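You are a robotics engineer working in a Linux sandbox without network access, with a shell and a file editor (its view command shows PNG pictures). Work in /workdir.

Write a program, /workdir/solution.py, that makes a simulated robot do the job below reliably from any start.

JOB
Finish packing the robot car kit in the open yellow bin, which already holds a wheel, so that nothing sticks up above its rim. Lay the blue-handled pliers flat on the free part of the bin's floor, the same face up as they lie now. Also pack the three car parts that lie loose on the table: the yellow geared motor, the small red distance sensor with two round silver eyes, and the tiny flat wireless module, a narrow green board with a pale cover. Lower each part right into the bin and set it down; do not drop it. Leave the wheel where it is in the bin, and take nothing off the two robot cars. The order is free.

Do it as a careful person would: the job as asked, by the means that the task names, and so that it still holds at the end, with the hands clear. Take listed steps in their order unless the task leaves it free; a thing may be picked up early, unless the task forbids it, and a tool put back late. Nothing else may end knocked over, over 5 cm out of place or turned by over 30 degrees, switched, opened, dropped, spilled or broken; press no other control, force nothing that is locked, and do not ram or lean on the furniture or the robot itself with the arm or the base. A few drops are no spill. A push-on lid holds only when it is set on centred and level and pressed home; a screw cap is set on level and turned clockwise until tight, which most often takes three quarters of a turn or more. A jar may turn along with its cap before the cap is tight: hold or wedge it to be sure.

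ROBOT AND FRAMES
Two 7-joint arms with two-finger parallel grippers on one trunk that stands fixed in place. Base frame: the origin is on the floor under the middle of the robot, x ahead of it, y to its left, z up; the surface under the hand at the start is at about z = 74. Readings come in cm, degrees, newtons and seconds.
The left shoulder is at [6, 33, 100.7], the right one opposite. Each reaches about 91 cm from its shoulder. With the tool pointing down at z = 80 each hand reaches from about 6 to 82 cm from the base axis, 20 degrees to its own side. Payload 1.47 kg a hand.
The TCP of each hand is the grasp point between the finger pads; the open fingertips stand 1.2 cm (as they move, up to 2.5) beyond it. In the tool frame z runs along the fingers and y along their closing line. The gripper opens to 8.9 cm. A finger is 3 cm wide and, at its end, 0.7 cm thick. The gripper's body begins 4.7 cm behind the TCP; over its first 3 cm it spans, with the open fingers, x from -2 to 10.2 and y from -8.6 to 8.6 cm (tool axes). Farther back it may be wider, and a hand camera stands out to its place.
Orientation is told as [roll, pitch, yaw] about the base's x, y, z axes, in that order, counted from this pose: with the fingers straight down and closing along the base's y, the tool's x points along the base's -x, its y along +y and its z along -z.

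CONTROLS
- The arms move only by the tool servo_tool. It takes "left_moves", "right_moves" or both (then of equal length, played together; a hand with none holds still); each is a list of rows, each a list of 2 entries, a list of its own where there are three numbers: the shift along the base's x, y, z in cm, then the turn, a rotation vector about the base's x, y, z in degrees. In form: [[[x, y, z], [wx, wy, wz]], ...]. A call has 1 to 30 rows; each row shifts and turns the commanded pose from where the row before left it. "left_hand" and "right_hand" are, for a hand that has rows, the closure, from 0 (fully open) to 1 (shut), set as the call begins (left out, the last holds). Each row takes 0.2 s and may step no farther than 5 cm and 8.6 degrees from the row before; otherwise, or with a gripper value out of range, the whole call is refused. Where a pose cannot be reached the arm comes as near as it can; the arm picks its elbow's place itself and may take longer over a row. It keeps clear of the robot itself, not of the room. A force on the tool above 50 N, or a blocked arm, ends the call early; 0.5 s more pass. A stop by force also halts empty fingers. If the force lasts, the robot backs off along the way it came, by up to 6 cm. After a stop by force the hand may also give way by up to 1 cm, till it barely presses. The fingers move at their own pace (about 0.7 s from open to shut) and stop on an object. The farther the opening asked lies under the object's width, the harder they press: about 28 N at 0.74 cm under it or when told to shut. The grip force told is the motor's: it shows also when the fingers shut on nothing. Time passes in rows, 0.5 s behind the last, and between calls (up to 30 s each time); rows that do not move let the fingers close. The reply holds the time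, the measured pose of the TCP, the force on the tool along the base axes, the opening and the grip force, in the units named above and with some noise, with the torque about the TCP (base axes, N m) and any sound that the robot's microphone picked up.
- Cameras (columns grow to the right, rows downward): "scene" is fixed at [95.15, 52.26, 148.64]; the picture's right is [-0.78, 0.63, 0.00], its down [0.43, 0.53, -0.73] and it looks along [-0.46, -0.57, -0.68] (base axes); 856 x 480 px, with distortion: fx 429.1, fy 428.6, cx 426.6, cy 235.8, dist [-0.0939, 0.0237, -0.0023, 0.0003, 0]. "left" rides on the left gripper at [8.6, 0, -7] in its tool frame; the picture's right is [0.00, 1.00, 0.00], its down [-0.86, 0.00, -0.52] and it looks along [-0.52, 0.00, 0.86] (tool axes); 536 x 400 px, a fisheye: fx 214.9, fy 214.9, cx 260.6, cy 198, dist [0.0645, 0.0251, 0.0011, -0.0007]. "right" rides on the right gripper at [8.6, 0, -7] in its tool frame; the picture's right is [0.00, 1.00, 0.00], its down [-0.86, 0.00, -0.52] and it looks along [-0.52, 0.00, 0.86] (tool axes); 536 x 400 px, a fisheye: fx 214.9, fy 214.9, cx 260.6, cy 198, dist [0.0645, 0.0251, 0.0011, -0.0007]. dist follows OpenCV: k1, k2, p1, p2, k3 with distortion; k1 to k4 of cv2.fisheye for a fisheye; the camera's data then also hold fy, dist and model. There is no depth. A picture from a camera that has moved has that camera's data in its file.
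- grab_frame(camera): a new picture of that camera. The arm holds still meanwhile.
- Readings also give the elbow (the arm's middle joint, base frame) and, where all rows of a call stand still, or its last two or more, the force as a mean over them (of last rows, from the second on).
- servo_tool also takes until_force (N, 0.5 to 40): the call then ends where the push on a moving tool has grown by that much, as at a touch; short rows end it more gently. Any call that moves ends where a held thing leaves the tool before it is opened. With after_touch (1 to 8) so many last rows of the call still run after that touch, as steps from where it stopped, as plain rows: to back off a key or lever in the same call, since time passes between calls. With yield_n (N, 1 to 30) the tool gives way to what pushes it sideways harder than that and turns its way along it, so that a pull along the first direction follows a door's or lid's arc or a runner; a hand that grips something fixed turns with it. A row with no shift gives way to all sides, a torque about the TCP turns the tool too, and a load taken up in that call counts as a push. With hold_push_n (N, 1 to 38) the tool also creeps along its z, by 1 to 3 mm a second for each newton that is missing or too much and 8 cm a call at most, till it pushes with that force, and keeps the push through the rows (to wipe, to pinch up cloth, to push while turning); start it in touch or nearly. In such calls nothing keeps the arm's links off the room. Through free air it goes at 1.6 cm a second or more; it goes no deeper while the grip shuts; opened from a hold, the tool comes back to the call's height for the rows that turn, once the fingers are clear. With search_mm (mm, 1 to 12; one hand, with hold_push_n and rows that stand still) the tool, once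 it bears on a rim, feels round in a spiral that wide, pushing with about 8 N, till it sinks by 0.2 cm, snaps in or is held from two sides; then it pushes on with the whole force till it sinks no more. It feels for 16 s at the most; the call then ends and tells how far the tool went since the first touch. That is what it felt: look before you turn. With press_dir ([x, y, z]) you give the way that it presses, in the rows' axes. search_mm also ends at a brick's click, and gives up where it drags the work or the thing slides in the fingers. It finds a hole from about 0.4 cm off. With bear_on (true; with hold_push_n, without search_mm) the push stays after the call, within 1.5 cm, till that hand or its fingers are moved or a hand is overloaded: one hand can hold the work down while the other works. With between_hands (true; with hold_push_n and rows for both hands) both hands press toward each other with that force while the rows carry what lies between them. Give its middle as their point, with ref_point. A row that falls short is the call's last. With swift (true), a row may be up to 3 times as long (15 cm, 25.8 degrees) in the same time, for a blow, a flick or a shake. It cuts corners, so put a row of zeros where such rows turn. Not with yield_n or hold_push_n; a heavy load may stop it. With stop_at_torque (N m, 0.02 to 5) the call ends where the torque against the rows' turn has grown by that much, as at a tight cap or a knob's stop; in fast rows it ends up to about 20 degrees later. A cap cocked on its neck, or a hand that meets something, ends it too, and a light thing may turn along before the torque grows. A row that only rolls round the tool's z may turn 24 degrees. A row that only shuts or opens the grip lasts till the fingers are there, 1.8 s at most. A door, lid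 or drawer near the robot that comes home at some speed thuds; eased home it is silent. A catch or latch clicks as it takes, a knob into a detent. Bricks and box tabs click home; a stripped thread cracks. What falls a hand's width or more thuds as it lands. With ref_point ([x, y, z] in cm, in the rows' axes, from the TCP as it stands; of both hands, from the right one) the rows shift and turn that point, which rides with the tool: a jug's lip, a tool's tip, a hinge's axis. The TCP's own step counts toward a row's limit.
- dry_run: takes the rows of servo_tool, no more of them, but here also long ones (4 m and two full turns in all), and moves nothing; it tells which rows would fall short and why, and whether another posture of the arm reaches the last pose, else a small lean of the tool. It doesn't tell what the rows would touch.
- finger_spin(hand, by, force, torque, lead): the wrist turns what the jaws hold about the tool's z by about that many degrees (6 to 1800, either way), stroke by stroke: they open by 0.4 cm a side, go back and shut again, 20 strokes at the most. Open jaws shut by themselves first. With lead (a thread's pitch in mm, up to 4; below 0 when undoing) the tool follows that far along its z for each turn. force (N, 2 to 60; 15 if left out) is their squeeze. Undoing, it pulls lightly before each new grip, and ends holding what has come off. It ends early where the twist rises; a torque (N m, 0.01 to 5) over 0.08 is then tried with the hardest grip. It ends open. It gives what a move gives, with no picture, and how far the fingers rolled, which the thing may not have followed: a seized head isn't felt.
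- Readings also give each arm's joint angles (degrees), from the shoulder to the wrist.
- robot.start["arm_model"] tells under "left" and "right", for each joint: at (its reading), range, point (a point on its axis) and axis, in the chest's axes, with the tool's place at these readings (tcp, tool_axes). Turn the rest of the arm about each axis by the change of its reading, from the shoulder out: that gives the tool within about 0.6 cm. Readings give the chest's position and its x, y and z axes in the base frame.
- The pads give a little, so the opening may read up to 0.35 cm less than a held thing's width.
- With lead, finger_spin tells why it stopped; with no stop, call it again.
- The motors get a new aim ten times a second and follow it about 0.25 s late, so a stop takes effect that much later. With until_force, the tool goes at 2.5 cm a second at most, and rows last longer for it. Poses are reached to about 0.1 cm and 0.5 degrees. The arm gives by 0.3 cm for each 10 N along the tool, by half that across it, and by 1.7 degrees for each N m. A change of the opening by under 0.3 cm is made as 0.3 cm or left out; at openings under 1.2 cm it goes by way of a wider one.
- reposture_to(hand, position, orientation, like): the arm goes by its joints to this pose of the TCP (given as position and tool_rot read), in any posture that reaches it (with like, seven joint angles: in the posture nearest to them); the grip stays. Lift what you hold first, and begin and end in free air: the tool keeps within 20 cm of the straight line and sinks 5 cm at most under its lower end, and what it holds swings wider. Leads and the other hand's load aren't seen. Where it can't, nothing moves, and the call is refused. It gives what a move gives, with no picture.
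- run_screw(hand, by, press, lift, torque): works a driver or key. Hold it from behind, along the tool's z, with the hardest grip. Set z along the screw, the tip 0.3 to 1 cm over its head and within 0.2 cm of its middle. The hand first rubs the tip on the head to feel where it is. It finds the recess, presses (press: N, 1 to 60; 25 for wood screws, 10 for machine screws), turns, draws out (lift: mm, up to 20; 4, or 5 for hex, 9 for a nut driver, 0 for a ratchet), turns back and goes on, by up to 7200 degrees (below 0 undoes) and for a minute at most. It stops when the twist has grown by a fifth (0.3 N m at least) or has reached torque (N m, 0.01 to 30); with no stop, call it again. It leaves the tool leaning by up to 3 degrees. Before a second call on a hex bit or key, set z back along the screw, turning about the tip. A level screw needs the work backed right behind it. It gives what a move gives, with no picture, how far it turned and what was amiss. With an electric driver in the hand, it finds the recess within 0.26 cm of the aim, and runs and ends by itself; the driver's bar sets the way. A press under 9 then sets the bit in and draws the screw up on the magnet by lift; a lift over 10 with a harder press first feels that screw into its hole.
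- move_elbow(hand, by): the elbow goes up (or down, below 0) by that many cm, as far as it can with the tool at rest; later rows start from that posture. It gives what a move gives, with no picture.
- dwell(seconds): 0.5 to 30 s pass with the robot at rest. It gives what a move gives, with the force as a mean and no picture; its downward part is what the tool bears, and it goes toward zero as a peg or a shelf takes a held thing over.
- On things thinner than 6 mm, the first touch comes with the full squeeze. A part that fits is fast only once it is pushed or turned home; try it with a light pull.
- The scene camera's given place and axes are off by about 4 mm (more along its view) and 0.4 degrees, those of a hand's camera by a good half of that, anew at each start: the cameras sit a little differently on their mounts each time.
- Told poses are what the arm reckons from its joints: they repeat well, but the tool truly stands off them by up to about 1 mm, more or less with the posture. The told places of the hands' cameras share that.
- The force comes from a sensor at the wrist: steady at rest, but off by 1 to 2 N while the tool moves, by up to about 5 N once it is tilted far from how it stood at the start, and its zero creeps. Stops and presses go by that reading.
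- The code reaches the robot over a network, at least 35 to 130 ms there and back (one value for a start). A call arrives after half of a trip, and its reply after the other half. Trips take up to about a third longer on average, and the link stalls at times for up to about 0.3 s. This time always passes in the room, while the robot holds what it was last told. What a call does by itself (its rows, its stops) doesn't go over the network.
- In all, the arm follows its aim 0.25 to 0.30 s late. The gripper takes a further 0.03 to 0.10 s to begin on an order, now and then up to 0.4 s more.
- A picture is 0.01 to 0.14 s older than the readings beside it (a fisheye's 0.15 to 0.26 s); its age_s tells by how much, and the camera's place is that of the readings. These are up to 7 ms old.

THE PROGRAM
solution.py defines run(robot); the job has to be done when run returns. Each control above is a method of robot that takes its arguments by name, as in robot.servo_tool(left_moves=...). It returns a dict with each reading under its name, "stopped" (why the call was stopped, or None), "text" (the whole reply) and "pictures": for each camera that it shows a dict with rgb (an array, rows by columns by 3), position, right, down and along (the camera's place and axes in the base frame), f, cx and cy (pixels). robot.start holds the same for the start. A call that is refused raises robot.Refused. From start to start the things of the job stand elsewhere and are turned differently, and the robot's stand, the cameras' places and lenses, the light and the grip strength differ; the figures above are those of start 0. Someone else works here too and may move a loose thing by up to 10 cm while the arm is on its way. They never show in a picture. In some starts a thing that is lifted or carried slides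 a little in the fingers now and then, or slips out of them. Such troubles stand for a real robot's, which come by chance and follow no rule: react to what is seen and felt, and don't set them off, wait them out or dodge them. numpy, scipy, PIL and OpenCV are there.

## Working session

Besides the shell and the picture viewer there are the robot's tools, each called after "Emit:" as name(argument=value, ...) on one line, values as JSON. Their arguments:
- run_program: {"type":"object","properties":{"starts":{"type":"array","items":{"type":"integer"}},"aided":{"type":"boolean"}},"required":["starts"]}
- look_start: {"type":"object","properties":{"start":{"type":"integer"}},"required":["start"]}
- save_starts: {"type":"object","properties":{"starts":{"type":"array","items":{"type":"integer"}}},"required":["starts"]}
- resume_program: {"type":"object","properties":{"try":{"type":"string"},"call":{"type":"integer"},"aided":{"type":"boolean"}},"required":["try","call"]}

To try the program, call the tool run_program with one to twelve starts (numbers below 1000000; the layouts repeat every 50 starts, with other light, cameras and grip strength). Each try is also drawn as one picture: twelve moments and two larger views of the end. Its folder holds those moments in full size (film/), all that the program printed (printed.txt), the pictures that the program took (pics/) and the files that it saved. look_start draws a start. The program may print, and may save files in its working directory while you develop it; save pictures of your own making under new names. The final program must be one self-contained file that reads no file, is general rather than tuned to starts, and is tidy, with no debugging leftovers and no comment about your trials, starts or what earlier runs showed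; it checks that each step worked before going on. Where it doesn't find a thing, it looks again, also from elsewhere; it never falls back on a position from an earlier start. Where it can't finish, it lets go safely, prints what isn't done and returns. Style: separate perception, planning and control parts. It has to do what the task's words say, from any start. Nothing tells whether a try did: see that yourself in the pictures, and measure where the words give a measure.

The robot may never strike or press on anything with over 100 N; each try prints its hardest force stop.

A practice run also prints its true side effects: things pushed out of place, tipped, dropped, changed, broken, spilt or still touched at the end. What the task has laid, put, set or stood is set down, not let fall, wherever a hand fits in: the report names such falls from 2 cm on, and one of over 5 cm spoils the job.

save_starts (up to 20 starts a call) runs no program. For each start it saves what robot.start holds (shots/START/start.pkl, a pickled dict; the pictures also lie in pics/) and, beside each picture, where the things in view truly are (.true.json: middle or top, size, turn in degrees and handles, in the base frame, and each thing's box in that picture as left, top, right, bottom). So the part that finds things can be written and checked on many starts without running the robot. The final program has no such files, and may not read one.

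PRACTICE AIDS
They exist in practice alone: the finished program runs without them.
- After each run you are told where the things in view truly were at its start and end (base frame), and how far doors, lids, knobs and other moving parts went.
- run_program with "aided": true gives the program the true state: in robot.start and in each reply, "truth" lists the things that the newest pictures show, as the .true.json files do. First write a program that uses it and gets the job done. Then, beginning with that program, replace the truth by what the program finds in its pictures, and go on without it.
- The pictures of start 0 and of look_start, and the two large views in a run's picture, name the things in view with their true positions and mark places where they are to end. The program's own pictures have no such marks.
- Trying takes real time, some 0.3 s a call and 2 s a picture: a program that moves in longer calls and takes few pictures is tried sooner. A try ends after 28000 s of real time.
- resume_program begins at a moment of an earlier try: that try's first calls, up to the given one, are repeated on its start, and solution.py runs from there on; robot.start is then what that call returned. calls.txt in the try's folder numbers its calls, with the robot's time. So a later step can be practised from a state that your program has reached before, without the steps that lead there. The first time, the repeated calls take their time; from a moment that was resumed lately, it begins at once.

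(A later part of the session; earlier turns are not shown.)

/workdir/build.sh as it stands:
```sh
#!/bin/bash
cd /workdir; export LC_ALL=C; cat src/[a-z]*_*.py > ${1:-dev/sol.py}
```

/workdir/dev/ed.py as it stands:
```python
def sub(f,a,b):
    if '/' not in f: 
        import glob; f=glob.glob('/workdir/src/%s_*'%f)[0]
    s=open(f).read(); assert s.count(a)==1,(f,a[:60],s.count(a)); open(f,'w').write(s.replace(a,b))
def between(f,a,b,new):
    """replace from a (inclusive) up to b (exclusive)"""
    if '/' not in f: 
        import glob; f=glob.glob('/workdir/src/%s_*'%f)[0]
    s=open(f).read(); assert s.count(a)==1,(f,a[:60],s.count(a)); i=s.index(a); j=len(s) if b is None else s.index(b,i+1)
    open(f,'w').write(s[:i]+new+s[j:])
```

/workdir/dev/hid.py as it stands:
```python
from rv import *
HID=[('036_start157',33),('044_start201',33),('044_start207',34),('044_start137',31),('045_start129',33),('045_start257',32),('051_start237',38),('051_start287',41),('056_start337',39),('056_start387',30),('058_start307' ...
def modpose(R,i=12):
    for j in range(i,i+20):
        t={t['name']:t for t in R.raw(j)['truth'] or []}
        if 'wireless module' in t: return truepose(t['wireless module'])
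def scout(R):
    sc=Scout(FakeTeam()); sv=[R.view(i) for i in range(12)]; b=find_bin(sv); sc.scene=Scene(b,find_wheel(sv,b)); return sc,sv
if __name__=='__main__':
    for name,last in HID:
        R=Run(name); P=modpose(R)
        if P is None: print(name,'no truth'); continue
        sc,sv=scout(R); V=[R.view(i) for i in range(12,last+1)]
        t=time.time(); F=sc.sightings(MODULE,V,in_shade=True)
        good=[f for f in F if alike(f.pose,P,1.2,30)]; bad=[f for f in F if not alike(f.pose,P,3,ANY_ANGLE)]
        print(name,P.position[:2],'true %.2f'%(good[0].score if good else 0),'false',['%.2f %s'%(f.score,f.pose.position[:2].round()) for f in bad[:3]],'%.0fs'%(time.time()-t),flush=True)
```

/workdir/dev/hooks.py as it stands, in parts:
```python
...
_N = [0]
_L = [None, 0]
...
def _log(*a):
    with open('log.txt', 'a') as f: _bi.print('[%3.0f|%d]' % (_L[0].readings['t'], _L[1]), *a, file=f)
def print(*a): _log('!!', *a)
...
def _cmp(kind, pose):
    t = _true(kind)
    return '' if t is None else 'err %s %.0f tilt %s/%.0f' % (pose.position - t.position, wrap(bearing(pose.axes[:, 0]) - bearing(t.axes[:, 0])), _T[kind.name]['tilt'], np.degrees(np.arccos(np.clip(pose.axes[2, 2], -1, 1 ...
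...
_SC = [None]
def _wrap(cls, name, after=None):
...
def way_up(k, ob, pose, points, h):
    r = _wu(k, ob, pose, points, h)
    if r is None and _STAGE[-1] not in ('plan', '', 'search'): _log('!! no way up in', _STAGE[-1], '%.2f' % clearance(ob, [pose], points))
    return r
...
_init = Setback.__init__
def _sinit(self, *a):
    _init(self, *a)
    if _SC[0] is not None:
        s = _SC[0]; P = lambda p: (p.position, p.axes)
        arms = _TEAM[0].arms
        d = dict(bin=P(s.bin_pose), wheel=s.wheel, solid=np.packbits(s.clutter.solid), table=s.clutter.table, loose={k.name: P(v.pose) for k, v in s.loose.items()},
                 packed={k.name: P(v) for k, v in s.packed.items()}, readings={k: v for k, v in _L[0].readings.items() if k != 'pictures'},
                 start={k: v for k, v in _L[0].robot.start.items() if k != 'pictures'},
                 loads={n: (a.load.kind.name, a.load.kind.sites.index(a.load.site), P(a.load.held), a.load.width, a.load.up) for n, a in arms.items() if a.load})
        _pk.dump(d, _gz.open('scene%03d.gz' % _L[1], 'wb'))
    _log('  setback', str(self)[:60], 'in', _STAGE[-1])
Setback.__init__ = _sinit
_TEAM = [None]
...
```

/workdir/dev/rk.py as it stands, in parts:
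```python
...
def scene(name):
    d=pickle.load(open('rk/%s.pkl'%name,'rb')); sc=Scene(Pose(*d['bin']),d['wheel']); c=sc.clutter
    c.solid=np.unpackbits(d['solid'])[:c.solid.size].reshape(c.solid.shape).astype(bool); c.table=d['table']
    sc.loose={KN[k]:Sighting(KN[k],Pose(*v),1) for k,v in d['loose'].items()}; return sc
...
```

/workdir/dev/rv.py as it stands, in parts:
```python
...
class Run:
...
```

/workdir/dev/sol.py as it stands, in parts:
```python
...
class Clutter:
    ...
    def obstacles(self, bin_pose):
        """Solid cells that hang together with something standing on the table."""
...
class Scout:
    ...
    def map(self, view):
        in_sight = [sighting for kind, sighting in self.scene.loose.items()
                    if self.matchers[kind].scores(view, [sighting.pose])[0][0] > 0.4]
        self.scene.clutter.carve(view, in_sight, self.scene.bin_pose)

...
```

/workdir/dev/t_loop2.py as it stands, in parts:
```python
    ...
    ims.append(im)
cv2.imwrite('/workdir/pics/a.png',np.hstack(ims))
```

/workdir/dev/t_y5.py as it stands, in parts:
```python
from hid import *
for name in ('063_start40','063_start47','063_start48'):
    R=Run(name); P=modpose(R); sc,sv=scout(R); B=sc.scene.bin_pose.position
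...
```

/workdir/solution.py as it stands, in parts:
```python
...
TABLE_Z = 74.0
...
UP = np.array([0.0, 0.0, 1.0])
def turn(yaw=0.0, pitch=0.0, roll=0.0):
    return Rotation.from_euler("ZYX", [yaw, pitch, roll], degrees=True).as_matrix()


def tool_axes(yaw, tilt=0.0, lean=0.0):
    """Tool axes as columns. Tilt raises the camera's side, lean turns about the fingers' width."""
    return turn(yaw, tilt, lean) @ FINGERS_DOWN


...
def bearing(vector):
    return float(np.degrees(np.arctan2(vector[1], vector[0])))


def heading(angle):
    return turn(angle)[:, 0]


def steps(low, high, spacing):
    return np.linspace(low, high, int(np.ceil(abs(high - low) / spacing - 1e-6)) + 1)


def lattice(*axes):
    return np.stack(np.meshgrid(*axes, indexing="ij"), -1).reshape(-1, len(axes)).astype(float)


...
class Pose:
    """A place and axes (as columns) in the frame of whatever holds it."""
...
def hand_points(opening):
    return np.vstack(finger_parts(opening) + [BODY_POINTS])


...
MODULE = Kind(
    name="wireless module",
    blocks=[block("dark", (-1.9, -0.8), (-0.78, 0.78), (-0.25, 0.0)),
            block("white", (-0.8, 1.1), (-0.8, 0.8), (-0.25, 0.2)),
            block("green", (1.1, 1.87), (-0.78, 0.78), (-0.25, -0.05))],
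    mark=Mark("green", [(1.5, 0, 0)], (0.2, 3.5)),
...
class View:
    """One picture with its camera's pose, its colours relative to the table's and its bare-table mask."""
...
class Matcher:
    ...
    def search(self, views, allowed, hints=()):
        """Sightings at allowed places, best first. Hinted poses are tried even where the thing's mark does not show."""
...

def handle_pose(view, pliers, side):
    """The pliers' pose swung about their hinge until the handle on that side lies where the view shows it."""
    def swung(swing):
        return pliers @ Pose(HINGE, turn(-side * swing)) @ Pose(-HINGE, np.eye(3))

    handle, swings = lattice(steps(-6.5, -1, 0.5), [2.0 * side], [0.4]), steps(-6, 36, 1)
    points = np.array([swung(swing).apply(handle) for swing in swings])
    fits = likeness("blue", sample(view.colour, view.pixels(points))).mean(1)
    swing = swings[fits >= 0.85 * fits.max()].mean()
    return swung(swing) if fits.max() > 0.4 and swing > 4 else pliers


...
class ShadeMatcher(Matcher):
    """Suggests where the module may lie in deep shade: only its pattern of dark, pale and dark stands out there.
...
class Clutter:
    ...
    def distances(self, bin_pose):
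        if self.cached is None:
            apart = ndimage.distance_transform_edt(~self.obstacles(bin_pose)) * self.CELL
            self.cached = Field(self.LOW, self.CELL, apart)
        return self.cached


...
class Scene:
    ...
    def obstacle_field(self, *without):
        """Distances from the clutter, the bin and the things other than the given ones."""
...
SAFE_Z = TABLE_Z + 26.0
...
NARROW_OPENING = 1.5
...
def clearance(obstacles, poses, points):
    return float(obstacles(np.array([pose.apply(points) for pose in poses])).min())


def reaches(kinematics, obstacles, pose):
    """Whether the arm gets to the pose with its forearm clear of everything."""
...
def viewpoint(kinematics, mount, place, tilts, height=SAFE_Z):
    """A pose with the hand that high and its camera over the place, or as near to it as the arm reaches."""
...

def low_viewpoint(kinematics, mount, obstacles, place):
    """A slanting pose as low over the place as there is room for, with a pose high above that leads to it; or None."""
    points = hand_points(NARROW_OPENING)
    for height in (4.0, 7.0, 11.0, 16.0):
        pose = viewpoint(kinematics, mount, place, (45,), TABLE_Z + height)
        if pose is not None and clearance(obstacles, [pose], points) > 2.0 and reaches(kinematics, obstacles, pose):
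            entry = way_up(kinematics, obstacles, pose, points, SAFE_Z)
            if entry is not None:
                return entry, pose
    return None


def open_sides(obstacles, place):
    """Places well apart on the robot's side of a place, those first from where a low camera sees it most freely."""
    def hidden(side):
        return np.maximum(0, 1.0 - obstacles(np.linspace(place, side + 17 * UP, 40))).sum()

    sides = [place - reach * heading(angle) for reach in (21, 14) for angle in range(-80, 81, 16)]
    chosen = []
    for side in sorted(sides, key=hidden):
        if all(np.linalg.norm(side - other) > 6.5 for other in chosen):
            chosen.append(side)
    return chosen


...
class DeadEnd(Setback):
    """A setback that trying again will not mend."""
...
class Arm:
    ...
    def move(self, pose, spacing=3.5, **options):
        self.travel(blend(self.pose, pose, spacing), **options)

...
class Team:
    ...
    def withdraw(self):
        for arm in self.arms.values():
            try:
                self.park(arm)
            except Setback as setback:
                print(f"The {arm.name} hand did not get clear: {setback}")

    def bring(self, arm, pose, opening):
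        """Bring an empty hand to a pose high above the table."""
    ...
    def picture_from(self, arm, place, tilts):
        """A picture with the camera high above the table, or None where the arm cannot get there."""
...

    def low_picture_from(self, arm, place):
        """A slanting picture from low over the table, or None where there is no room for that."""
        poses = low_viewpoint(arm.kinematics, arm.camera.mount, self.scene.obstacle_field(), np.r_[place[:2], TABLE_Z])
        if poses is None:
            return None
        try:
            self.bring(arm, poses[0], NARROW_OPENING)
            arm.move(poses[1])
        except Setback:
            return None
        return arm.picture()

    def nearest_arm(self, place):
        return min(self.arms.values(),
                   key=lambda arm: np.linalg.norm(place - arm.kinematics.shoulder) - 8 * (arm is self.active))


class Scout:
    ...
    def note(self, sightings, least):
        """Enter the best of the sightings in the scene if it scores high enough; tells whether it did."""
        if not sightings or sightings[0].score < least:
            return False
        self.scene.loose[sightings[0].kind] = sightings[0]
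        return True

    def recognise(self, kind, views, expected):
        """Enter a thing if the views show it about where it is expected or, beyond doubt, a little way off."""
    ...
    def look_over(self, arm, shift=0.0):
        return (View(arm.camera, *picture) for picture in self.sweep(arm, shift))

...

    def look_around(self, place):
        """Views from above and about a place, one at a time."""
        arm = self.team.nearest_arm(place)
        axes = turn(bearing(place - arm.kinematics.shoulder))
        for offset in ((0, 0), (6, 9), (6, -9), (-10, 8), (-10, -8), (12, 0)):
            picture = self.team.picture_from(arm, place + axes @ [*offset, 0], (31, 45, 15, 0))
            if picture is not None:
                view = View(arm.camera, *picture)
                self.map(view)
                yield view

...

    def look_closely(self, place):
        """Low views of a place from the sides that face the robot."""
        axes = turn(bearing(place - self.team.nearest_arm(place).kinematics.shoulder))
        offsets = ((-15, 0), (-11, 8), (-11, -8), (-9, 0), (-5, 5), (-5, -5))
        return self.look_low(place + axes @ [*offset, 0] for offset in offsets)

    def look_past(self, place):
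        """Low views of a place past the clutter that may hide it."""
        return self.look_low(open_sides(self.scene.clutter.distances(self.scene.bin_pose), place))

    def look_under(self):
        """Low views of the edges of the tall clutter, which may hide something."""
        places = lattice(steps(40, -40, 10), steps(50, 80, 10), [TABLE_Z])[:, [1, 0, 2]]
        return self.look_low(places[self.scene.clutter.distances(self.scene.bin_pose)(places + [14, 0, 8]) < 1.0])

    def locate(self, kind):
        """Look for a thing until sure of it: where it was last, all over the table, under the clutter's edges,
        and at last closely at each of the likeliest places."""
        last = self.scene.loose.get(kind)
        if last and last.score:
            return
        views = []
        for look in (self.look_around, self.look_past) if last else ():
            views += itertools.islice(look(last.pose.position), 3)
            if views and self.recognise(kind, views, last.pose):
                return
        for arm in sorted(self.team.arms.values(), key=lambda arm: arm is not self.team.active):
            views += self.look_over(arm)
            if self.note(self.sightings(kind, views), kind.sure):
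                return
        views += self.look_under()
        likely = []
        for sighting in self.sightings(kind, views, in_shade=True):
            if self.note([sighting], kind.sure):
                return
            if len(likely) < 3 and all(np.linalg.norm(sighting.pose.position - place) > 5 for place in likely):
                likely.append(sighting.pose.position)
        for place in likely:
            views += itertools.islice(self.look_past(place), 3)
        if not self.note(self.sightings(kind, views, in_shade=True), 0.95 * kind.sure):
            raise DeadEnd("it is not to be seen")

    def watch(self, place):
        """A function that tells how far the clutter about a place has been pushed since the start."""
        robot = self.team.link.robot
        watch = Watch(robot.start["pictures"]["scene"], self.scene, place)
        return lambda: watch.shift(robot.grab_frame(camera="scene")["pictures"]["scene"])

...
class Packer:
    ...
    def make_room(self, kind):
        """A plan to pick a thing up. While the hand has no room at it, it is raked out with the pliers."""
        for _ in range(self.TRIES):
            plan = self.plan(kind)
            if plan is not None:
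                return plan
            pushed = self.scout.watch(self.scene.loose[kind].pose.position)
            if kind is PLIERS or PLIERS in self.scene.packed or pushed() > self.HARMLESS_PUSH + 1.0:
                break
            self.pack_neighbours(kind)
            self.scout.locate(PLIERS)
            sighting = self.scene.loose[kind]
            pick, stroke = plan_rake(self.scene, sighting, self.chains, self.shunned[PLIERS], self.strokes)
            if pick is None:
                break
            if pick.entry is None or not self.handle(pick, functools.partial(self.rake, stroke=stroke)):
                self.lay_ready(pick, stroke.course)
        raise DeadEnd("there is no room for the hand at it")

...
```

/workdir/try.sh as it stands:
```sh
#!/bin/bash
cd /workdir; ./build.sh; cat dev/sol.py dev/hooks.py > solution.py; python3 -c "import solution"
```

```bash
cd /workdir/dev && cat > t_z.py <<'E'
from hid import *
R=Run('063_start48'); sc,sv=scout(R)
for v in sv: sc.map(v)
s=sc.scene; O=s.clutter.obstacles(s.bin_pose); ax=s.clutter.axes
H=(O*(np.arange(O.shape[2])+1)).max(2)*0.5
im=cv2.applyColorMap(np.clip(H*12,0,255).astype(np.uint8)[::-1,::-1],cv2.COLORMAP_JET)
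im=cv2.resize(im,None,fx=3,fy=3,interpolation=0)
B=s.bin_pose.position
for x in range(20,111,10):
    cv2.putText(im,str(x),(0,int((115.25-x)*6)),0,.4,(255,255,255))
for y in range(-60,61,10):
    cv2.putText(im,str(y),(int((62.25-y)*6),12),0,.4,(255,255,255))
p=cv2.imread(glob.glob('/workdir/runs/063_start48/film/*')[0]); print(p.shape,im.shape,B)
p=cv2.resize(p,None,fx=im.shape[0]/p.shape[0],fy=im.shape[0]/p.shape[0])
cv2.imwrite('/workdir/pics/a.png',np.hstack([im,p]))
E
python3 t_z.py
```

```text
(400, 640, 3) (633, 750, 3) [31.14 15.   74.  ]
```

View /workdir/pics/a.png

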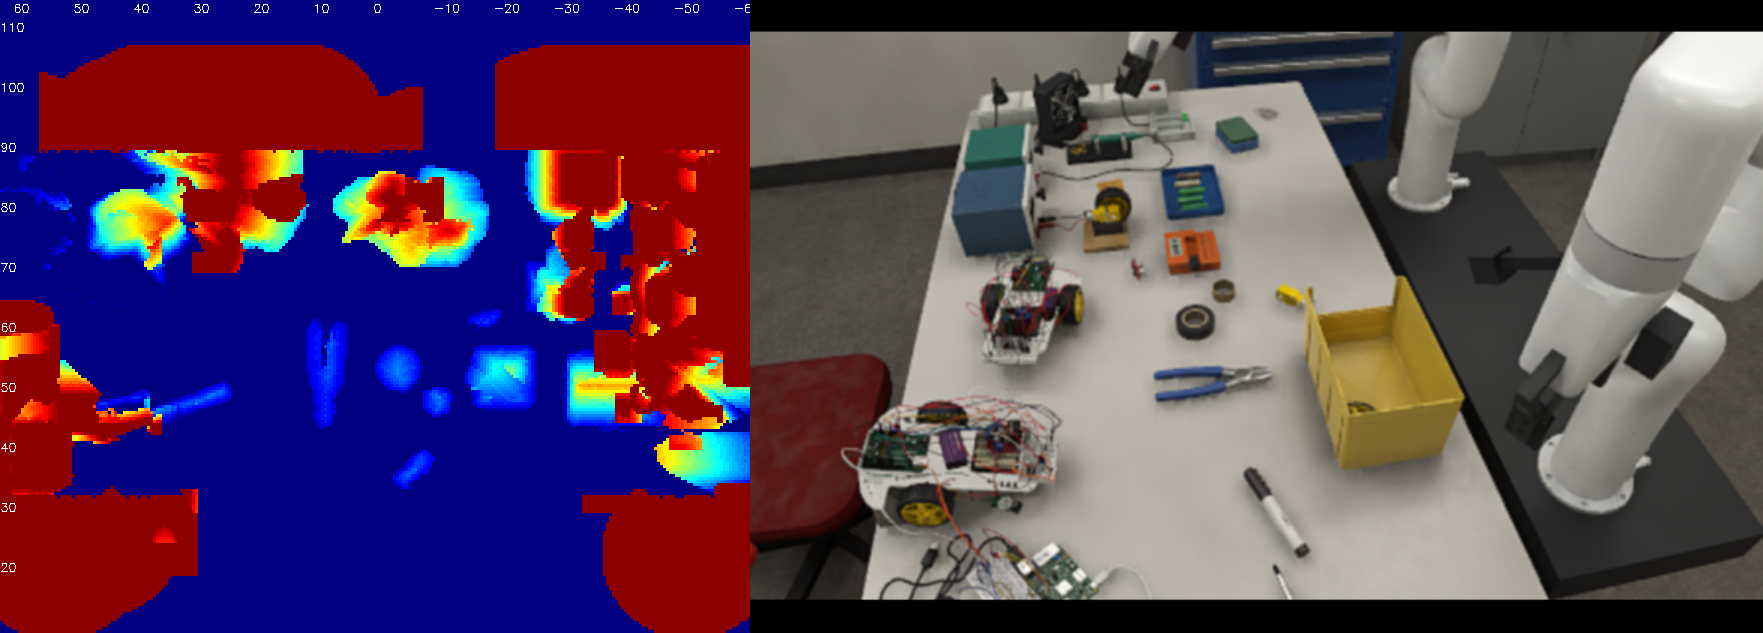

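```bash
cd /workdir && cp -r src bak/src_068 && cd dev && cat > e6.py <<'E'
from ed import *
between('g','def low_viewpoint(','def open_sides(','''def slanting_poses(kinematics, mount, place):
    """Poses with the camera over a place and looking aslant, from low to high."""
    poses = (viewpoint(kinematics, mount, place, (45,), TABLE_Z + height) for height in (4.0, 7.0, 11.0, 16.0))
    return filter(None, poses)


def grazing_poses(mount, place, course):
    """Poses with the camera just over the table and looking along a course at a place, from near to far."""
    axes = tool_axes(course, -45)
    return [Pose(np.r_[place[:2], TABLE_Z + 10.0] - back * heading(course) - axes @ mount.position, axes)
            for back in (21, 23, 25, 27, 30, 33)]


def low_viewpoint(kinematics, obstacles, poses):
    """The first of the poses that there is room for, after a pose high above that leads to it; or None."""
    points = hand_points(NARROW_OPENING)
    for pose in poses:
        if clearance(obstacles, [pose], points) > 2.0 and reaches(kinematics, obstacles, pose):
            entry = way_up(kinematics, obstacles, pose, points, SAFE_Z)
            if entry is not None:
                return entry, pose
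    return None


def clutter_fronts(obstacles):
    """Places on the table just behind the near edge of the tall clutter, all along it."""
    rows = (lattice(steps(50, 90, 1), [y], [TABLE_Z]) for y in steps(45, -35, 8))
    covered = (row[obstacles(row + 6 * UP) < 0.5] for row in rows)
    return [places[0] + [5, 0, 0] for places in covered if len(places)]


''')
between('h','    def low_picture_from(','    def nearest_arm(','''    def low_picture_from(self, arm, poses):
        """A picture from the first of some poses low over the table that there is room for, or None."""
        way = low_viewpoint(arm.kinematics, self.scene.obstacle_field(), poses)
        if way is None:
            return None
        try:
            self.bring(arm, way[0], NARROW_OPENING)
            arm.move(way[1])
        except Setback:
            return None
        return arm.picture()

''')
between('h','    def look_around(','    def look_closely(','''    def mapped(self, arm, pictures):
        """Views from those of an arm's pictures that could be taken, each entered in the map as it comes."""
        for picture in filter(None, pictures):
            view = View(arm.camera, *picture)
            self.map(view)
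            yield view

    def look_around(self, place):
        """Views from above and about a place, one at a time."""
        arm = self.team.nearest_arm(place)
        axes = turn(bearing(place - arm.kinematics.shoulder))
        offsets = ((0, 0), (6, 9), (6, -9), (-10, 8), (-10, -8), (12, 0))
        return self.mapped(arm, (self.team.picture_from(arm, place + axes @ [*offset, 0], (31, 45, 15, 0))
                                 for offset in offsets))

    def look_low(self, places):
        """Views from low over those of the places where there is room, one at a time."""
        for place in places:
            arm = self.team.nearest_arm(place)
            poses = slanting_poses(arm.kinematics, arm.camera.mount, np.r_[place[:2], TABLE_Z])
            yield from self.mapped(arm, [self.team.low_picture_from(arm, poses)])

    def look_level(self, place):
        """Views of a place from just over the table, which show the hollows under the clutter."""
        arm = self.team.nearest_arm(place)
        pictures = (self.team.low_picture_from(arm, grazing_poses(arm.camera.mount, place, course))
                    for course in (-30, 0, 30))
        return list(self.mapped(arm, pictures))

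''')
between('h','    def locate(','    def watch(','''    def search_edges(self, kind, views):
        """Look under the clutter's edges, then closely at the likeliest places; tells whether a thing turns up."""
        views = views + list(self.look_under())
        sightings = self.sightings(kind, views, in_shade=True)
        if self.note(sightings, kind.sure):
            return True
        for place in distinct_places(sightings, 5.0)[:3]:
            views += itertools.islice(self.look_past(place), 3)
        return self.note(self.sightings(kind, views, in_shade=True), 0.95 * kind.sure)

    def search_hollows(self):
        """Look for the module deep under the clutter, where it shows as a mere shadow; tells whether it turns up."""
        def covered(place):
            return obstacles(np.r_[place[:2], TABLE_Z + 6]) < 1.5

        obstacles, shade = self.scene.clutter.distances(self.scene.bin_pose), ShadeMatcher()
        grazing = [view for place in clutter_fronts(obstacles) for view in self.look_level(place)]
        for place in distinct_places(shade.search(grazing, covered), 4.0)[:5]:
            def near(other):
                return np.linalg.norm(other - place) < 4.0

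            views = list(itertools.islice(self.look_past(place), 5))
            hints = shade.hints(views, near) + shade.hints(views + grazing, near)
            if self.note(self.matchers[MODULE].search(views, near, hints), 0.95 * MODULE.sure):
                return True
        return False

    def locate(self, kind):
        """Look for a thing until sure of it: where it was last, all over the table, and under the clutter."""
        last = self.scene.loose.get(kind)
        if last and last.score:
            return
        views = []
        for look in (self.look_around, self.look_past) if last else ():
            views += itertools.islice(look(last.pose.position), 3)
            if views and self.recognise(kind, views, last.pose):
                return
        for arm in sorted(self.team.arms.values(), key=lambda arm: arm is not self.team.active):
            views += self.look_over(arm)
            if self.note(self.sightings(kind, views), kind.sure):
                return
        if not (self.search_edges(kind, views) or kind is MODULE and self.search_hollows()):
            raise DeadEnd("it is not to be seen")

''')
sub('d','''def handle_pose(''','''def distinct_places(sightings, spacing):
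    """The places of the sightings, in order, without those that lie close to an earlier one."""
    places = []
    for sighting in sightings:
        if all(np.linalg.norm(sighting.pose.position - place) > spacing for place in places):
            places.append(sighting.pose.position)
    return places


def handle_pose(''')
sub('h','''            sighting = self.scene.loose[kind]
            pick, stroke''','''            sighting = self.scene.loose[kind]
            self.scout.look_level(sighting.pose.position)
            pick, stroke''')
s=open('hooks.py').read()
s=s.replace('''def _sinit(self, *a):
    _init(self, *a)
    if _SC[0] is not None:''','''def _dump(name):
    if _SC[0] is not None:''').replace("'scene%03d.gz' % _L[1], 'wb'))\n","'%s%03d.gz' % (name, _L[1]), 'wb'))\ndef _sinit(self, *a):\n    _init(self, *a); _dump('scene')\n")
s+='''
_pr = plan_rake
def plan_rake(scene, sighting, *a):
    _dump('rake'); _log('plan_rake', _cmp(sighting.kind, sighting.pose), 'at', (sighting.pose.position - scene.bin_pose.position)[:2]); return _pr(scene, sighting, *a)
_wrap(Scout, 'look_level', lambda s, r, p: '%s %d #%d' % ((p - s.scene.bin_pose.position)[:2].round(), len(r), _N[0] - 1))
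_wrap(Scout, 'search_edges', lambda s, r, *a: '%s #%d' % (r, _N[0] - 1))
_wrap(Scout, 'search_hollows', lambda s, r, *a: '%s #%d' % (r, _N[0] - 1))
_dp = distinct_places
def distinct_places(F, d):
    P = _dp(F, d); _log('candidates #%d' % (_N[0] - 1), ['%.2f %s' % (next(f.score for f in F if f.pose.position is p), (p - _SC[0].bin_pose.position)[:2].round()) for p in P[:6]]); return P
'''
s=s.replace("not in ('plan', '', 'search')","not in ('plan', '', 'search', 'look_level', 'search_edges', 'search_hollows')")
open('hooks.py','w').write(s)
E
python3 e6.py && cd .. && ./try.sh && cat > dev/x_stop.py <<'E'

def _stop(self, *a):
    self.team.withdraw(); raise SystemError
_pr2 = plan_rake
class _Stop(Exception): pass
def plan_rake(*a):
    r = _pr2(*a); s = r[1]
    _log('would', s and (type(s).__name__, [v for v in vars(s).values() if isinstance(v, (int, float))])); raise _Stop
_run = run
def run(robot):
    try: _run(robot)
    except _Stop: _TEAM[0].withdraw()
E
cat dev/x_stop.py >> solution.py; python3 -c "import solution"
```

```text
(no output)
```

Emit:
run_program(starts=[90,97,98,87,51,128], aided=true)

```text
start 90: the program ran to its end; ended at 437 s after 217 calls; force stops 0; side effects: none; picture: runs/068_start90/film.png
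truly, at the start (base frame, cm): pliers middle [50.1, 9.8, 74.8], turned -149.0 degrees; parts bin top [31.0, 15.0, 74.4], turned 0.0 degrees; wireless module middle [81.6, 16.1, 74.3], turned 103.0 degrees; parts bin middle [31.0, 15.0, 80.2], turned 0.0 degrees; geared motor middle [36.5, -25.3, 75.1], turned 125.0 degrees; distance sensor middle [64.5, 12.3, 74.9], turned -13.0 degrees; spare wheel middle [34.4, 20.5, 75.6], turned -90.0 degrees; marker pen middle [48.0, 31.0, 74.9], turned -70.0 degrees; cross screwdriver middle [47.5, 48.0, 75.5], turned -78.0 degrees; empty tape core middle [48.5, -10.5, 74.9], turned -90.0 degrees; tester plunger middle [52.5, -17.3, 75.9], slid to -0.0 (shut 0.0, open 0.8); insulating tape middle [54.0, -4.0, 74.9], turned -90.0 degrees; jumper wire middle [77.1, -7.5, 86.1]; battery tester middle [52.5, -21.5, 75.3], turned -90.0 degrees; jumper wire middle [78.8, -7.5, 86.9]; jumper wire middle [77.5, -7.9, 85.4]
truly, at the end (base frame, cm): wireless module middle [81.6, 16.1, 74.3], turned 103.0 degrees; parts bin middle [31.0, 15.0, 80.2], turned 0.0 degrees; geared motor middle [36.5, -25.3, 75.1], turned 125.0 degrees; sponge middle [38.5, -59.0, 75.6]; alkaline battery middle [50.5, -45.4, 75.1], turned 0.0 degrees; rechargeable battery middle [50.5, -40.0, 75.1], turned 0.0 degrees; alkaline battery middle [51.1, -42.7, 75.1], turned 0.0 degrees; blue battery tray middle [50.5, -40.0, 75.1], turned -90.0 degrees; rechargeable battery middle [51.1, -37.3, 75.1], turned 0.0 degrees; rechargeable battery middle [50.5, -34.6, 75.1], turned 0.0 degrees
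truly, parts that move: tester plunger slides from 0 (shut) to 8 (open) mm: -0 at the start, -0 to -0 on the way, -0 at the end; test wheel turns from 0 (shut) to 360 (open) degrees: -0 at the start, -0 to -0 on the way, -0 at the end; voltage dial turns from 0 (shut) to 270 (open) degrees: 0 at the start, 0 to 0 on the way, 0 at the end; supply switch turns from -12 (shut) to 12 (open) degrees: -12 at the start, -12 to -12 on the way, -12 at the end; station switch turns from -12 (shut) to 12 (open) degrees: -12 at the start, -12 to -12 on the way, -12 at the end; caster wheel turns from 0 (shut) to 360 (open) degrees: 2.8 at the start, 2.8 to 2.8 on the way, 2.8 at the end; upload button slides from 0 (shut) to 1 (open) mm: -0 at the start, -0 to -0 on the way, -0 at the end; drive wheel turns from 0 (shut) to 360 (open) degrees: -0 at the start, -0 to -0 on the way, -0 at the end

start 97: the program ran to its end; ended at 861 s after 436 calls; force stops 0; side effects: none; picture: runs/068_start97/film.png
truly, at the start (base frame, cm): pliers middle [57.7, 13.3, 74.8], turned -2.0 degrees; parts bin top [36.0, 10.0, 74.4], turned 0.0 degrees; wireless module middle [87.3, 18.6, 74.3], turned -76.0 degrees; parts bin middle [36.0, 10.0, 80.2], turned 0.0 degrees; geared motor middle [36.9, -15.9, 75.1], turned -96.0 degrees; distance sensor middle [72.2, 8.3, 74.9], turned -46.0 degrees; spare wheel middle [39.4, 15.5, 75.6], turned -90.0 degrees; empty tape core middle [53.5, -15.5, 74.9], turned -90.0 degrees; marker pen middle [53.0, 26.0, 74.9], turned -70.0 degrees; insulating tape middle [59.0, -9.0, 74.9], turned -90.0 degrees; tester plunger middle [57.5, -22.3, 75.9], slid to -0.0 (shut 0.0, open 0.8); battery tester middle [57.5, -26.5, 75.3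], turned -90.0 degrees; cross screwdriver middle [52.5, 43.0, 75.5], turned -78.0 degrees
truly, at the end (base frame, cm): pliers middle [33.9, 8.3, 75.2], turned 85.0 degrees; parts bin top [36.0, 10.0, 74.4], turned 0.0 degrees; wireless module middle [87.3, 18.6, 74.3], turned -76.0 degrees; parts bin middle [36.0, 10.0, 80.2], turned 0.0 degrees; geared motor middle [39.2, 9.5, 75.5], turned 90.0 degrees; distance sensor middle [39.5, 5.8, 75.3], turned -4.0 degrees; kitchen scale tare button middle [32.4, 68.5, 75.9], slid to -0.0 (shut 0.0, open 0.2); sponge middle [43.5, -64.0, 75.6]; cross screwdriver middle [52.5, 43.0, 75.5], turned -78.0 degrees; rechargeable battery middle [55.5, -45.0, 75.1], turned 0.0 degrees; rechargeable battery middle [55.5, -39.6, 75.1], turned 0.0 degrees; alkaline battery middle [55.5, -50.4, 75.1], turned 0.0 degrees; rechargeable battery middle [56.1, -42.3, 75.1], turned 0.0 degrees; alkaline battery middle [56.1, -47.7, 75.1], turned 0.0 degrees; blue battery tray middle [55.5, -45.0, 75.1], turned -90.0 degrees
truly, parts that move: tester plunger slides from 0 (shut) to 8 (open) mm: -0 at the start, -0 to -0 on the way, -0 at the end; kitchen scale tare button slides from 0 (shut) to 2 (open) mm: -0 at the start, -0 to -0 on the way, -0 at the end; test wheel turns from 0 (shut) to 360 (open) degrees: -0 at the start, -0 to -0 on the way, -0 at the end; voltage dial turns from 0 (shut) to 270 (open) degrees: 0 at the start, 0 to 0 on the way, 0 at the end; supply switch turns from -12 (shut) to 12 (open) degrees: -12 at the start, -12 to -12 on the way, -12 at the end; upload button slides from 0 (shut) to 1 (open) mm: -0 at the start, -0 to -0 on the way, -0 at the end; caster wheel turns from 0 (shut) to 360 (open) degrees: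 2.8 at the start, 2.8 to 2.8 on the way, 2.8 at the end; drive wheel turns from 0 (shut) to 360 (open) degrees: -0 at the start, -0 to -0 on the way, -0 at the end

start 98: the program ran to its end; ended at 773 s after 373 calls; force stops 0; side effects: none; picture: runs/068_start98/film.png
truly, at the start (base frame, cm): pliers middle [52.8, 9.0, 74.8], turned 178.0 degrees; parts bin top [31.0, 15.0, 74.4], turned 0.0 degrees; wireless module middle [81.8, 24.3, 74.3], turned -10.0 degrees; parts bin middle [31.0, 15.0, 80.2], turned 0.0 degrees; geared motor middle [37.2, -6.6, 75.1], turned -135.0 degrees; distance sensor middle [62.1, -18.5, 74.9], turned -79.0 degrees; spare wheel middle [34.4, 20.5, 75.6], turned -90.0 degrees; marker pen middle [48.0, 31.0, 74.9], turned -70.0 degrees; empty tape core middle [48.5, -10.5, 74.9], turned -90.0 degrees; tester plunger middle [52.5, -17.3, 75.9], slid to -0.0 (shut 0.0, open 0.8); insulating tape middle [54.0, -4.0, 74.9], turned -90.0 degrees; battery tester middle [52.5, -21.5, 75.3], turned -90.0 degrees
truly, at the end (base frame, cm): pliers middle [52.8, 9.0, 74.8], turned 178.0 degrees; wireless module middle [81.8, 24.3, 74.3], turned -10.0 degrees; parts bin middle [31.0, 15.0, 80.2], turned 0.0 degrees; geared motor middle [37.2, -6.6, 75.1], turned -135.0 degrees; distance sensor middle [62.1, -18.5, 74.9], turned -79.0 degrees; sponge middle [38.5, -59.0, 75.6]; cross screwdriver middle [47.5, 48.0, 75.5], turned -78.0 degrees; alkaline battery middle [50.5, -45.4, 75.1], turned 0.0 degrees; rechargeable battery middle [50.5, -40.0, 75.1], turned 0.0 degrees; alkaline battery middle [51.1, -42.7, 75.1], turned 0.0 degrees; blue battery tray middle [50.5, -40.0, 75.1], turned -90.0 degrees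; rechargeable battery middle [51.1, -37.3, 75.1], turned 0.0 degrees; rechargeable battery middle [50.5, -34.6, 75.1], turned 0.0 degrees; marker pen middle [48.0, 31.0, 74.9], turned -70.0 degrees; kitchen scale tare button middle [27.4, 73.5, 75.9], slid to -0.0 (shut 0.0, open 0.2)
truly, parts that move: tester plunger slides from 0 (shut) to 8 (open) mm: -0 at the start, -0 to -0 on the way, -0 at the end; test wheel turns from 0 (shut) to 360 (open) degrees: -0 at the start, -0 to -0 on the way, -0 at the end; voltage dial turns from 0 (shut) to 270 (open) degrees: 0 at the start, 0 to 0 on the way, 0 at the end; supply switch turns from -12 (shut) to 12 (open) degrees: -12 at the start, -12 to -12 on the way, -12 at the end; station switch turns from -12 (shut) to 12 (open) degrees: -12 at the start, -12 to -12 on the way, -12 at the end; temperature dial turns from 0 (shut) to 270 (open) degrees: 0 at the start, 0 to 0 on the way, 0 at the end; run button slides from 0 (shut) to 2 (open) mm: -0 at the start, -0 to -0 on the way, -0 at the end; caster wheel turns from 0 (shut) to 360 (open) degrees: 2.8 at the start, -0 to 2.8 on the way, 2.8 at the end

start 87: the program ran to its end; ended at 302 s after 157 calls; force stops 0; side effects: none; picture: runs/068_start87/film.png
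truly, at the start (base frame, cm): pliers middle [55.9, 9.6, 74.8], turned -85.0 degrees; parts bin top [31.0, -5.0, 74.4], turned 0.0 degrees; wireless module middle [84.8, 4.0, 74.3], turned 28.0 degrees; parts bin middle [31.0, -5.0, 80.2], turned 0.0 degrees; geared motor middle [45.8, -22.5, 75.1], turned -58.0 degrees; distance sensor middle [64.9, -23.4, 74.9], turned 157.0 degrees; spare wheel middle [34.4, 0.5, 75.6], turned -90.0 degrees; marker pen middle [48.0, 11.0, 74.9], turned -70.0 degrees; empty tape core middle [48.5, -30.5, 74.9], turned -90.0 degrees; cross screwdriver middle [47.5, 28.0, 75.5], turned -78.0 degrees; tester plunger middle [52.5, -37.3, 75.9], slid to -0.0 (shut 0.0, open 0.8); insulating tape middle [54.0, -24.0, 74.9], turned -90.0 degrees; battery tester middle [52.5, -41.5, 75.3], turned -90.0 degrees
truly, at the end (base frame, cm): pliers middle [55.9, 9.6, 74.8], turned -85.0 degrees; parts bin top [31.0, -5.0, 74.4], turned 0.0 degrees; wireless module middle [84.8, 4.0, 74.3], turned 28.0 degrees; parts bin middle [31.0, -5.0, 80.2], turned 0.0 degrees; geared motor middle [45.8, -22.5, 75.1], turned -58.0 degrees; distance sensor middle [64.9, -23.4, 74.9], turned 157.0 degrees; kitchen scale tare button middle [27.4, 53.5, 75.9], slid to -0.0 (shut 0.0, open 0.2); kitchen scale middle [36.0, 59.0, 74.9], turned -90.0 degrees; rechargeable battery middle [50.5, -54.6, 75.1], turned 0.0 degrees; tester plunger middle [52.5, -37.3, 75.9], slid to -0.0 (shut 0.0, open 0.8); cross screwdriver middle [47.5, 28.0, 75.5], turned -78.0 degrees; battery tester middle [52.5, -41.5, 75.3], turned -90.0 degrees; grey recycling tray middle [52.5, 44.0, 75.1], turned -90.0 degrees; empty tape core middle [48.5, -30.5, 74.9], turned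 -90.0 degrees; rechargeable battery middle [51.1, -57.3, 75.1], turned 0.0 degrees; rechargeable battery middle [50.5, -60.0, 75.1], turned 0.0 degrees
truly, parts that move: tester plunger slides from 0 (shut) to 8 (open) mm: -0 at the start, -0 to -0 on the way, -0 at the end; kitchen scale tare button slides from 0 (shut) to 2 (open) mm: -0 at the start, -0 to -0 on the way, -0 at the end; test wheel turns from 0 (shut) to 360 (open) degrees: -0 at the start, -0 to -0 on the way, -0 at the end; upload button slides from 0 (shut) to 1 (open) mm: -0 at the start, -0 to -0 on the way, -0 at the end; caster wheel turns from 0 (shut) to 360 (open) degrees: 2.8 at the start, 2.8 to 2.8 on the way, 2.8 at the end; drive wheel turns from 0 (shut) to 360 (open) degrees: -0 at the start, -0 to -0 on the way, -0 at the end

start 51: the program ran to its end; ended at 295 s after 127 calls; force stops 0; side effects: none; picture: runs/068_start51/film.png
truly, at the start (base frame, cm): pliers middle [55.8, 16.2, 74.8], turned 180.0 degrees; parts bin top [31.0, 15.0, 74.4], turned 0.0 degrees; wireless module middle [79.6, 14.2, 74.3], turned 12.0 degrees; parts bin middle [31.0, 15.0, 80.2], turned 0.0 degrees; geared motor middle [37.5, -11.6, 75.1], turned 157.0 degrees; distance sensor middle [61.4, 0.4, 74.9], turned 161.0 degrees; spare wheel middle [34.4, 20.5, 75.6], turned -90.0 degrees; marker pen middle [48.0, 31.0, 74.9], turned -70.0 degrees; empty tape core middle [48.5, -10.5, 74.9], turned -90.0 degrees; tester plunger middle [52.5, -17.3, 75.9], slid to -0.0 (shut 0.0, open 0.8); battery tester middle [52.5, -21.5, 75.3], turned -90.0 degrees; cross screwdriver middle [47.5, 48.0, 75.5], turned -78.0 degrees; insulating tape middle [54.0, -4.0, 74.9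], turned -90.0 degrees
truly, at the end (base frame, cm): pliers middle [55.8, 16.2, 74.8], turned 180.0 degrees; wireless module middle [79.6, 14.2, 74.3], turned 12.0 degrees; parts bin middle [31.0, 15.0, 80.2], turned 0.0 degrees; geared motor middle [37.5, -11.6, 75.1], turned 157.0 degrees; sponge middle [38.5, -59.0, 75.6]; cross screwdriver middle [47.5, 48.0, 75.5], turned -78.0 degrees; alkaline battery middle [50.5, -45.4, 75.1], turned 0.0 degrees; rechargeable battery middle [50.5, -40.0, 75.1], turned 0.0 degrees; alkaline battery middle [51.1, -42.7, 75.1], turned 0.0 degrees; blue battery tray middle [50.5, -40.0, 75.1], turned -90.0 degrees; rechargeable battery middle [51.1, -37.3, 75.1], turned 0.0 degrees; spare wheel middle [34.4, 20.5, 75.6], turned -90.0 degrees; rechargeable battery middle [50.5, -34.6, 75.1], turned 0.0 degrees; marker pen middle [48.0, 31.0, 74.9], turned -70.0 degrees; kitchen scale tare button middle [27.4, 73.5, 75.9], slid to -0.0 (shut 0.0, open 0.2)
truly, parts that move: tester plunger slides from 0 (shut) to 8 (open) mm: -0 at the start, -0 to -0 on the way, -0 at the end; test wheel turns from 0 (shut) to 360 (open) degrees: -0 at the start, -0 to -0 on the way, -0 at the end; voltage dial turns from 0 (shut) to 270 (open) degrees: 0 at the start, 0 to 0 on the way, 0 at the end; supply switch turns from -12 (shut) to 12 (open) degrees: -12 at the start, -12 to -12 on the way, -12 at the end; station switch turns from -12 (shut) to 12 (open) degrees: -12 at the start, -12 to -12 on the way, -12 at the end; temperature dial turns from 0 (shut) to 270 (open) degrees: 0 at the start, 0 to 0 on the way, 0 at the end; run button slides from 0 (shut) to 2 (open) mm: -0 at the start, -0 to -0 on the way, -0 at the end; upload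 button slides from 0 (shut) to 1 (open) mm: -0 at the start, -0 to -0 on the way, -0 at the end

start 128: the program ran to its end; ended at 290 s after 126 calls; force stops 0; side effects: none; picture: runs/068_start128/film.png
truly, at the start (base frame, cm): pliers middle [50.8, 11.9, 74.8], turned -20.0 degrees; parts bin top [31.0, 15.0, 74.4], turned 0.0 degrees; wireless module middle [81.0, 13.6, 74.3], turned -91.0 degrees; parts bin middle [31.0, 15.0, 80.2], turned 0.0 degrees; geared motor middle [28.2, -22.1, 75.1], turned 11.0 degrees; distance sensor middle [64.0, 11.7, 74.9], turned 145.0 degrees; spare wheel middle [34.4, 20.5, 75.6], turned -90.0 degrees; marker pen middle [48.0, 31.0, 74.9], turned -70.0 degrees; empty tape core middle [48.5, -10.5, 74.9], turned -90.0 degrees; tester plunger middle [52.5, -17.3, 75.9], slid to -0.0 (shut 0.0, open 0.8); cross screwdriver middle [47.5, 48.0, 75.5], turned -78.0 degrees
truly, at the end (base frame, cm): pliers middle [50.8, 11.9, 74.8], turned -20.0 degrees; wireless module middle [81.0, 13.6, 74.3], turned -91.0 degrees; parts bin middle [31.0, 15.0, 80.2], turned 0.0 degrees; geared motor middle [28.2, -22.1, 75.1], turned 11.0 degrees; sponge middle [38.5, -59.0, 75.6]; cross screwdriver middle [47.5, 48.0, 75.5], turned -78.0 degrees; alkaline battery middle [50.5, -45.4, 75.1], turned 0.0 degrees; rechargeable battery middle [50.5, -40.0, 75.1], turned 0.0 degrees; alkaline battery middle [51.1, -42.7, 75.1], turned 0.0 degrees; blue battery tray middle [50.5, -40.0, 75.1], turned -90.0 degrees; rechargeable battery middle [51.1, -37.3, 75.1], turned 0.0 degrees; rechargeable battery middle [50.5, -34.6, 75.1], turned 0.0 degrees; marker pen middle [48.0, 31.0, 74.9], turned -70.0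 degrees
truly, parts that move: tester plunger slides from 0 (shut) to 8 (open) mm: -0 at the start, -0 to -0 on the way, -0 at the end; test wheel turns from 0 (shut) to 360 (open) degrees: -0 at the start, -0 to -0 on the way, -0 at the end; voltage dial turns from 0 (shut) to 270 (open) degrees: 0 at the start, 0 to 0 on the way, 0 at the end; supply switch turns from -12 (shut) to 12 (open) degrees: -12 at the start, -12 to -12 on the way, -12 at the end; station switch turns from -12 (shut) to 12 (open) degrees: -12 at the start, -12 to -12 on the way, -12 at the end; temperature dial turns from 0 (shut) to 270 (open) degrees: 0 at the start, 0 to 0 on the way, 0 at the end; caster fork turns from 0 (shut) to 360 (open) degrees: -0.3 at the start, -0.3 to -0.3 on the way, -0.3 at the end; caster wheel turns from 0 (shut) to 360 (open) degrees: 2.8 at the start, 2.8 to 2.8 on the way, 2.8 at the end
```

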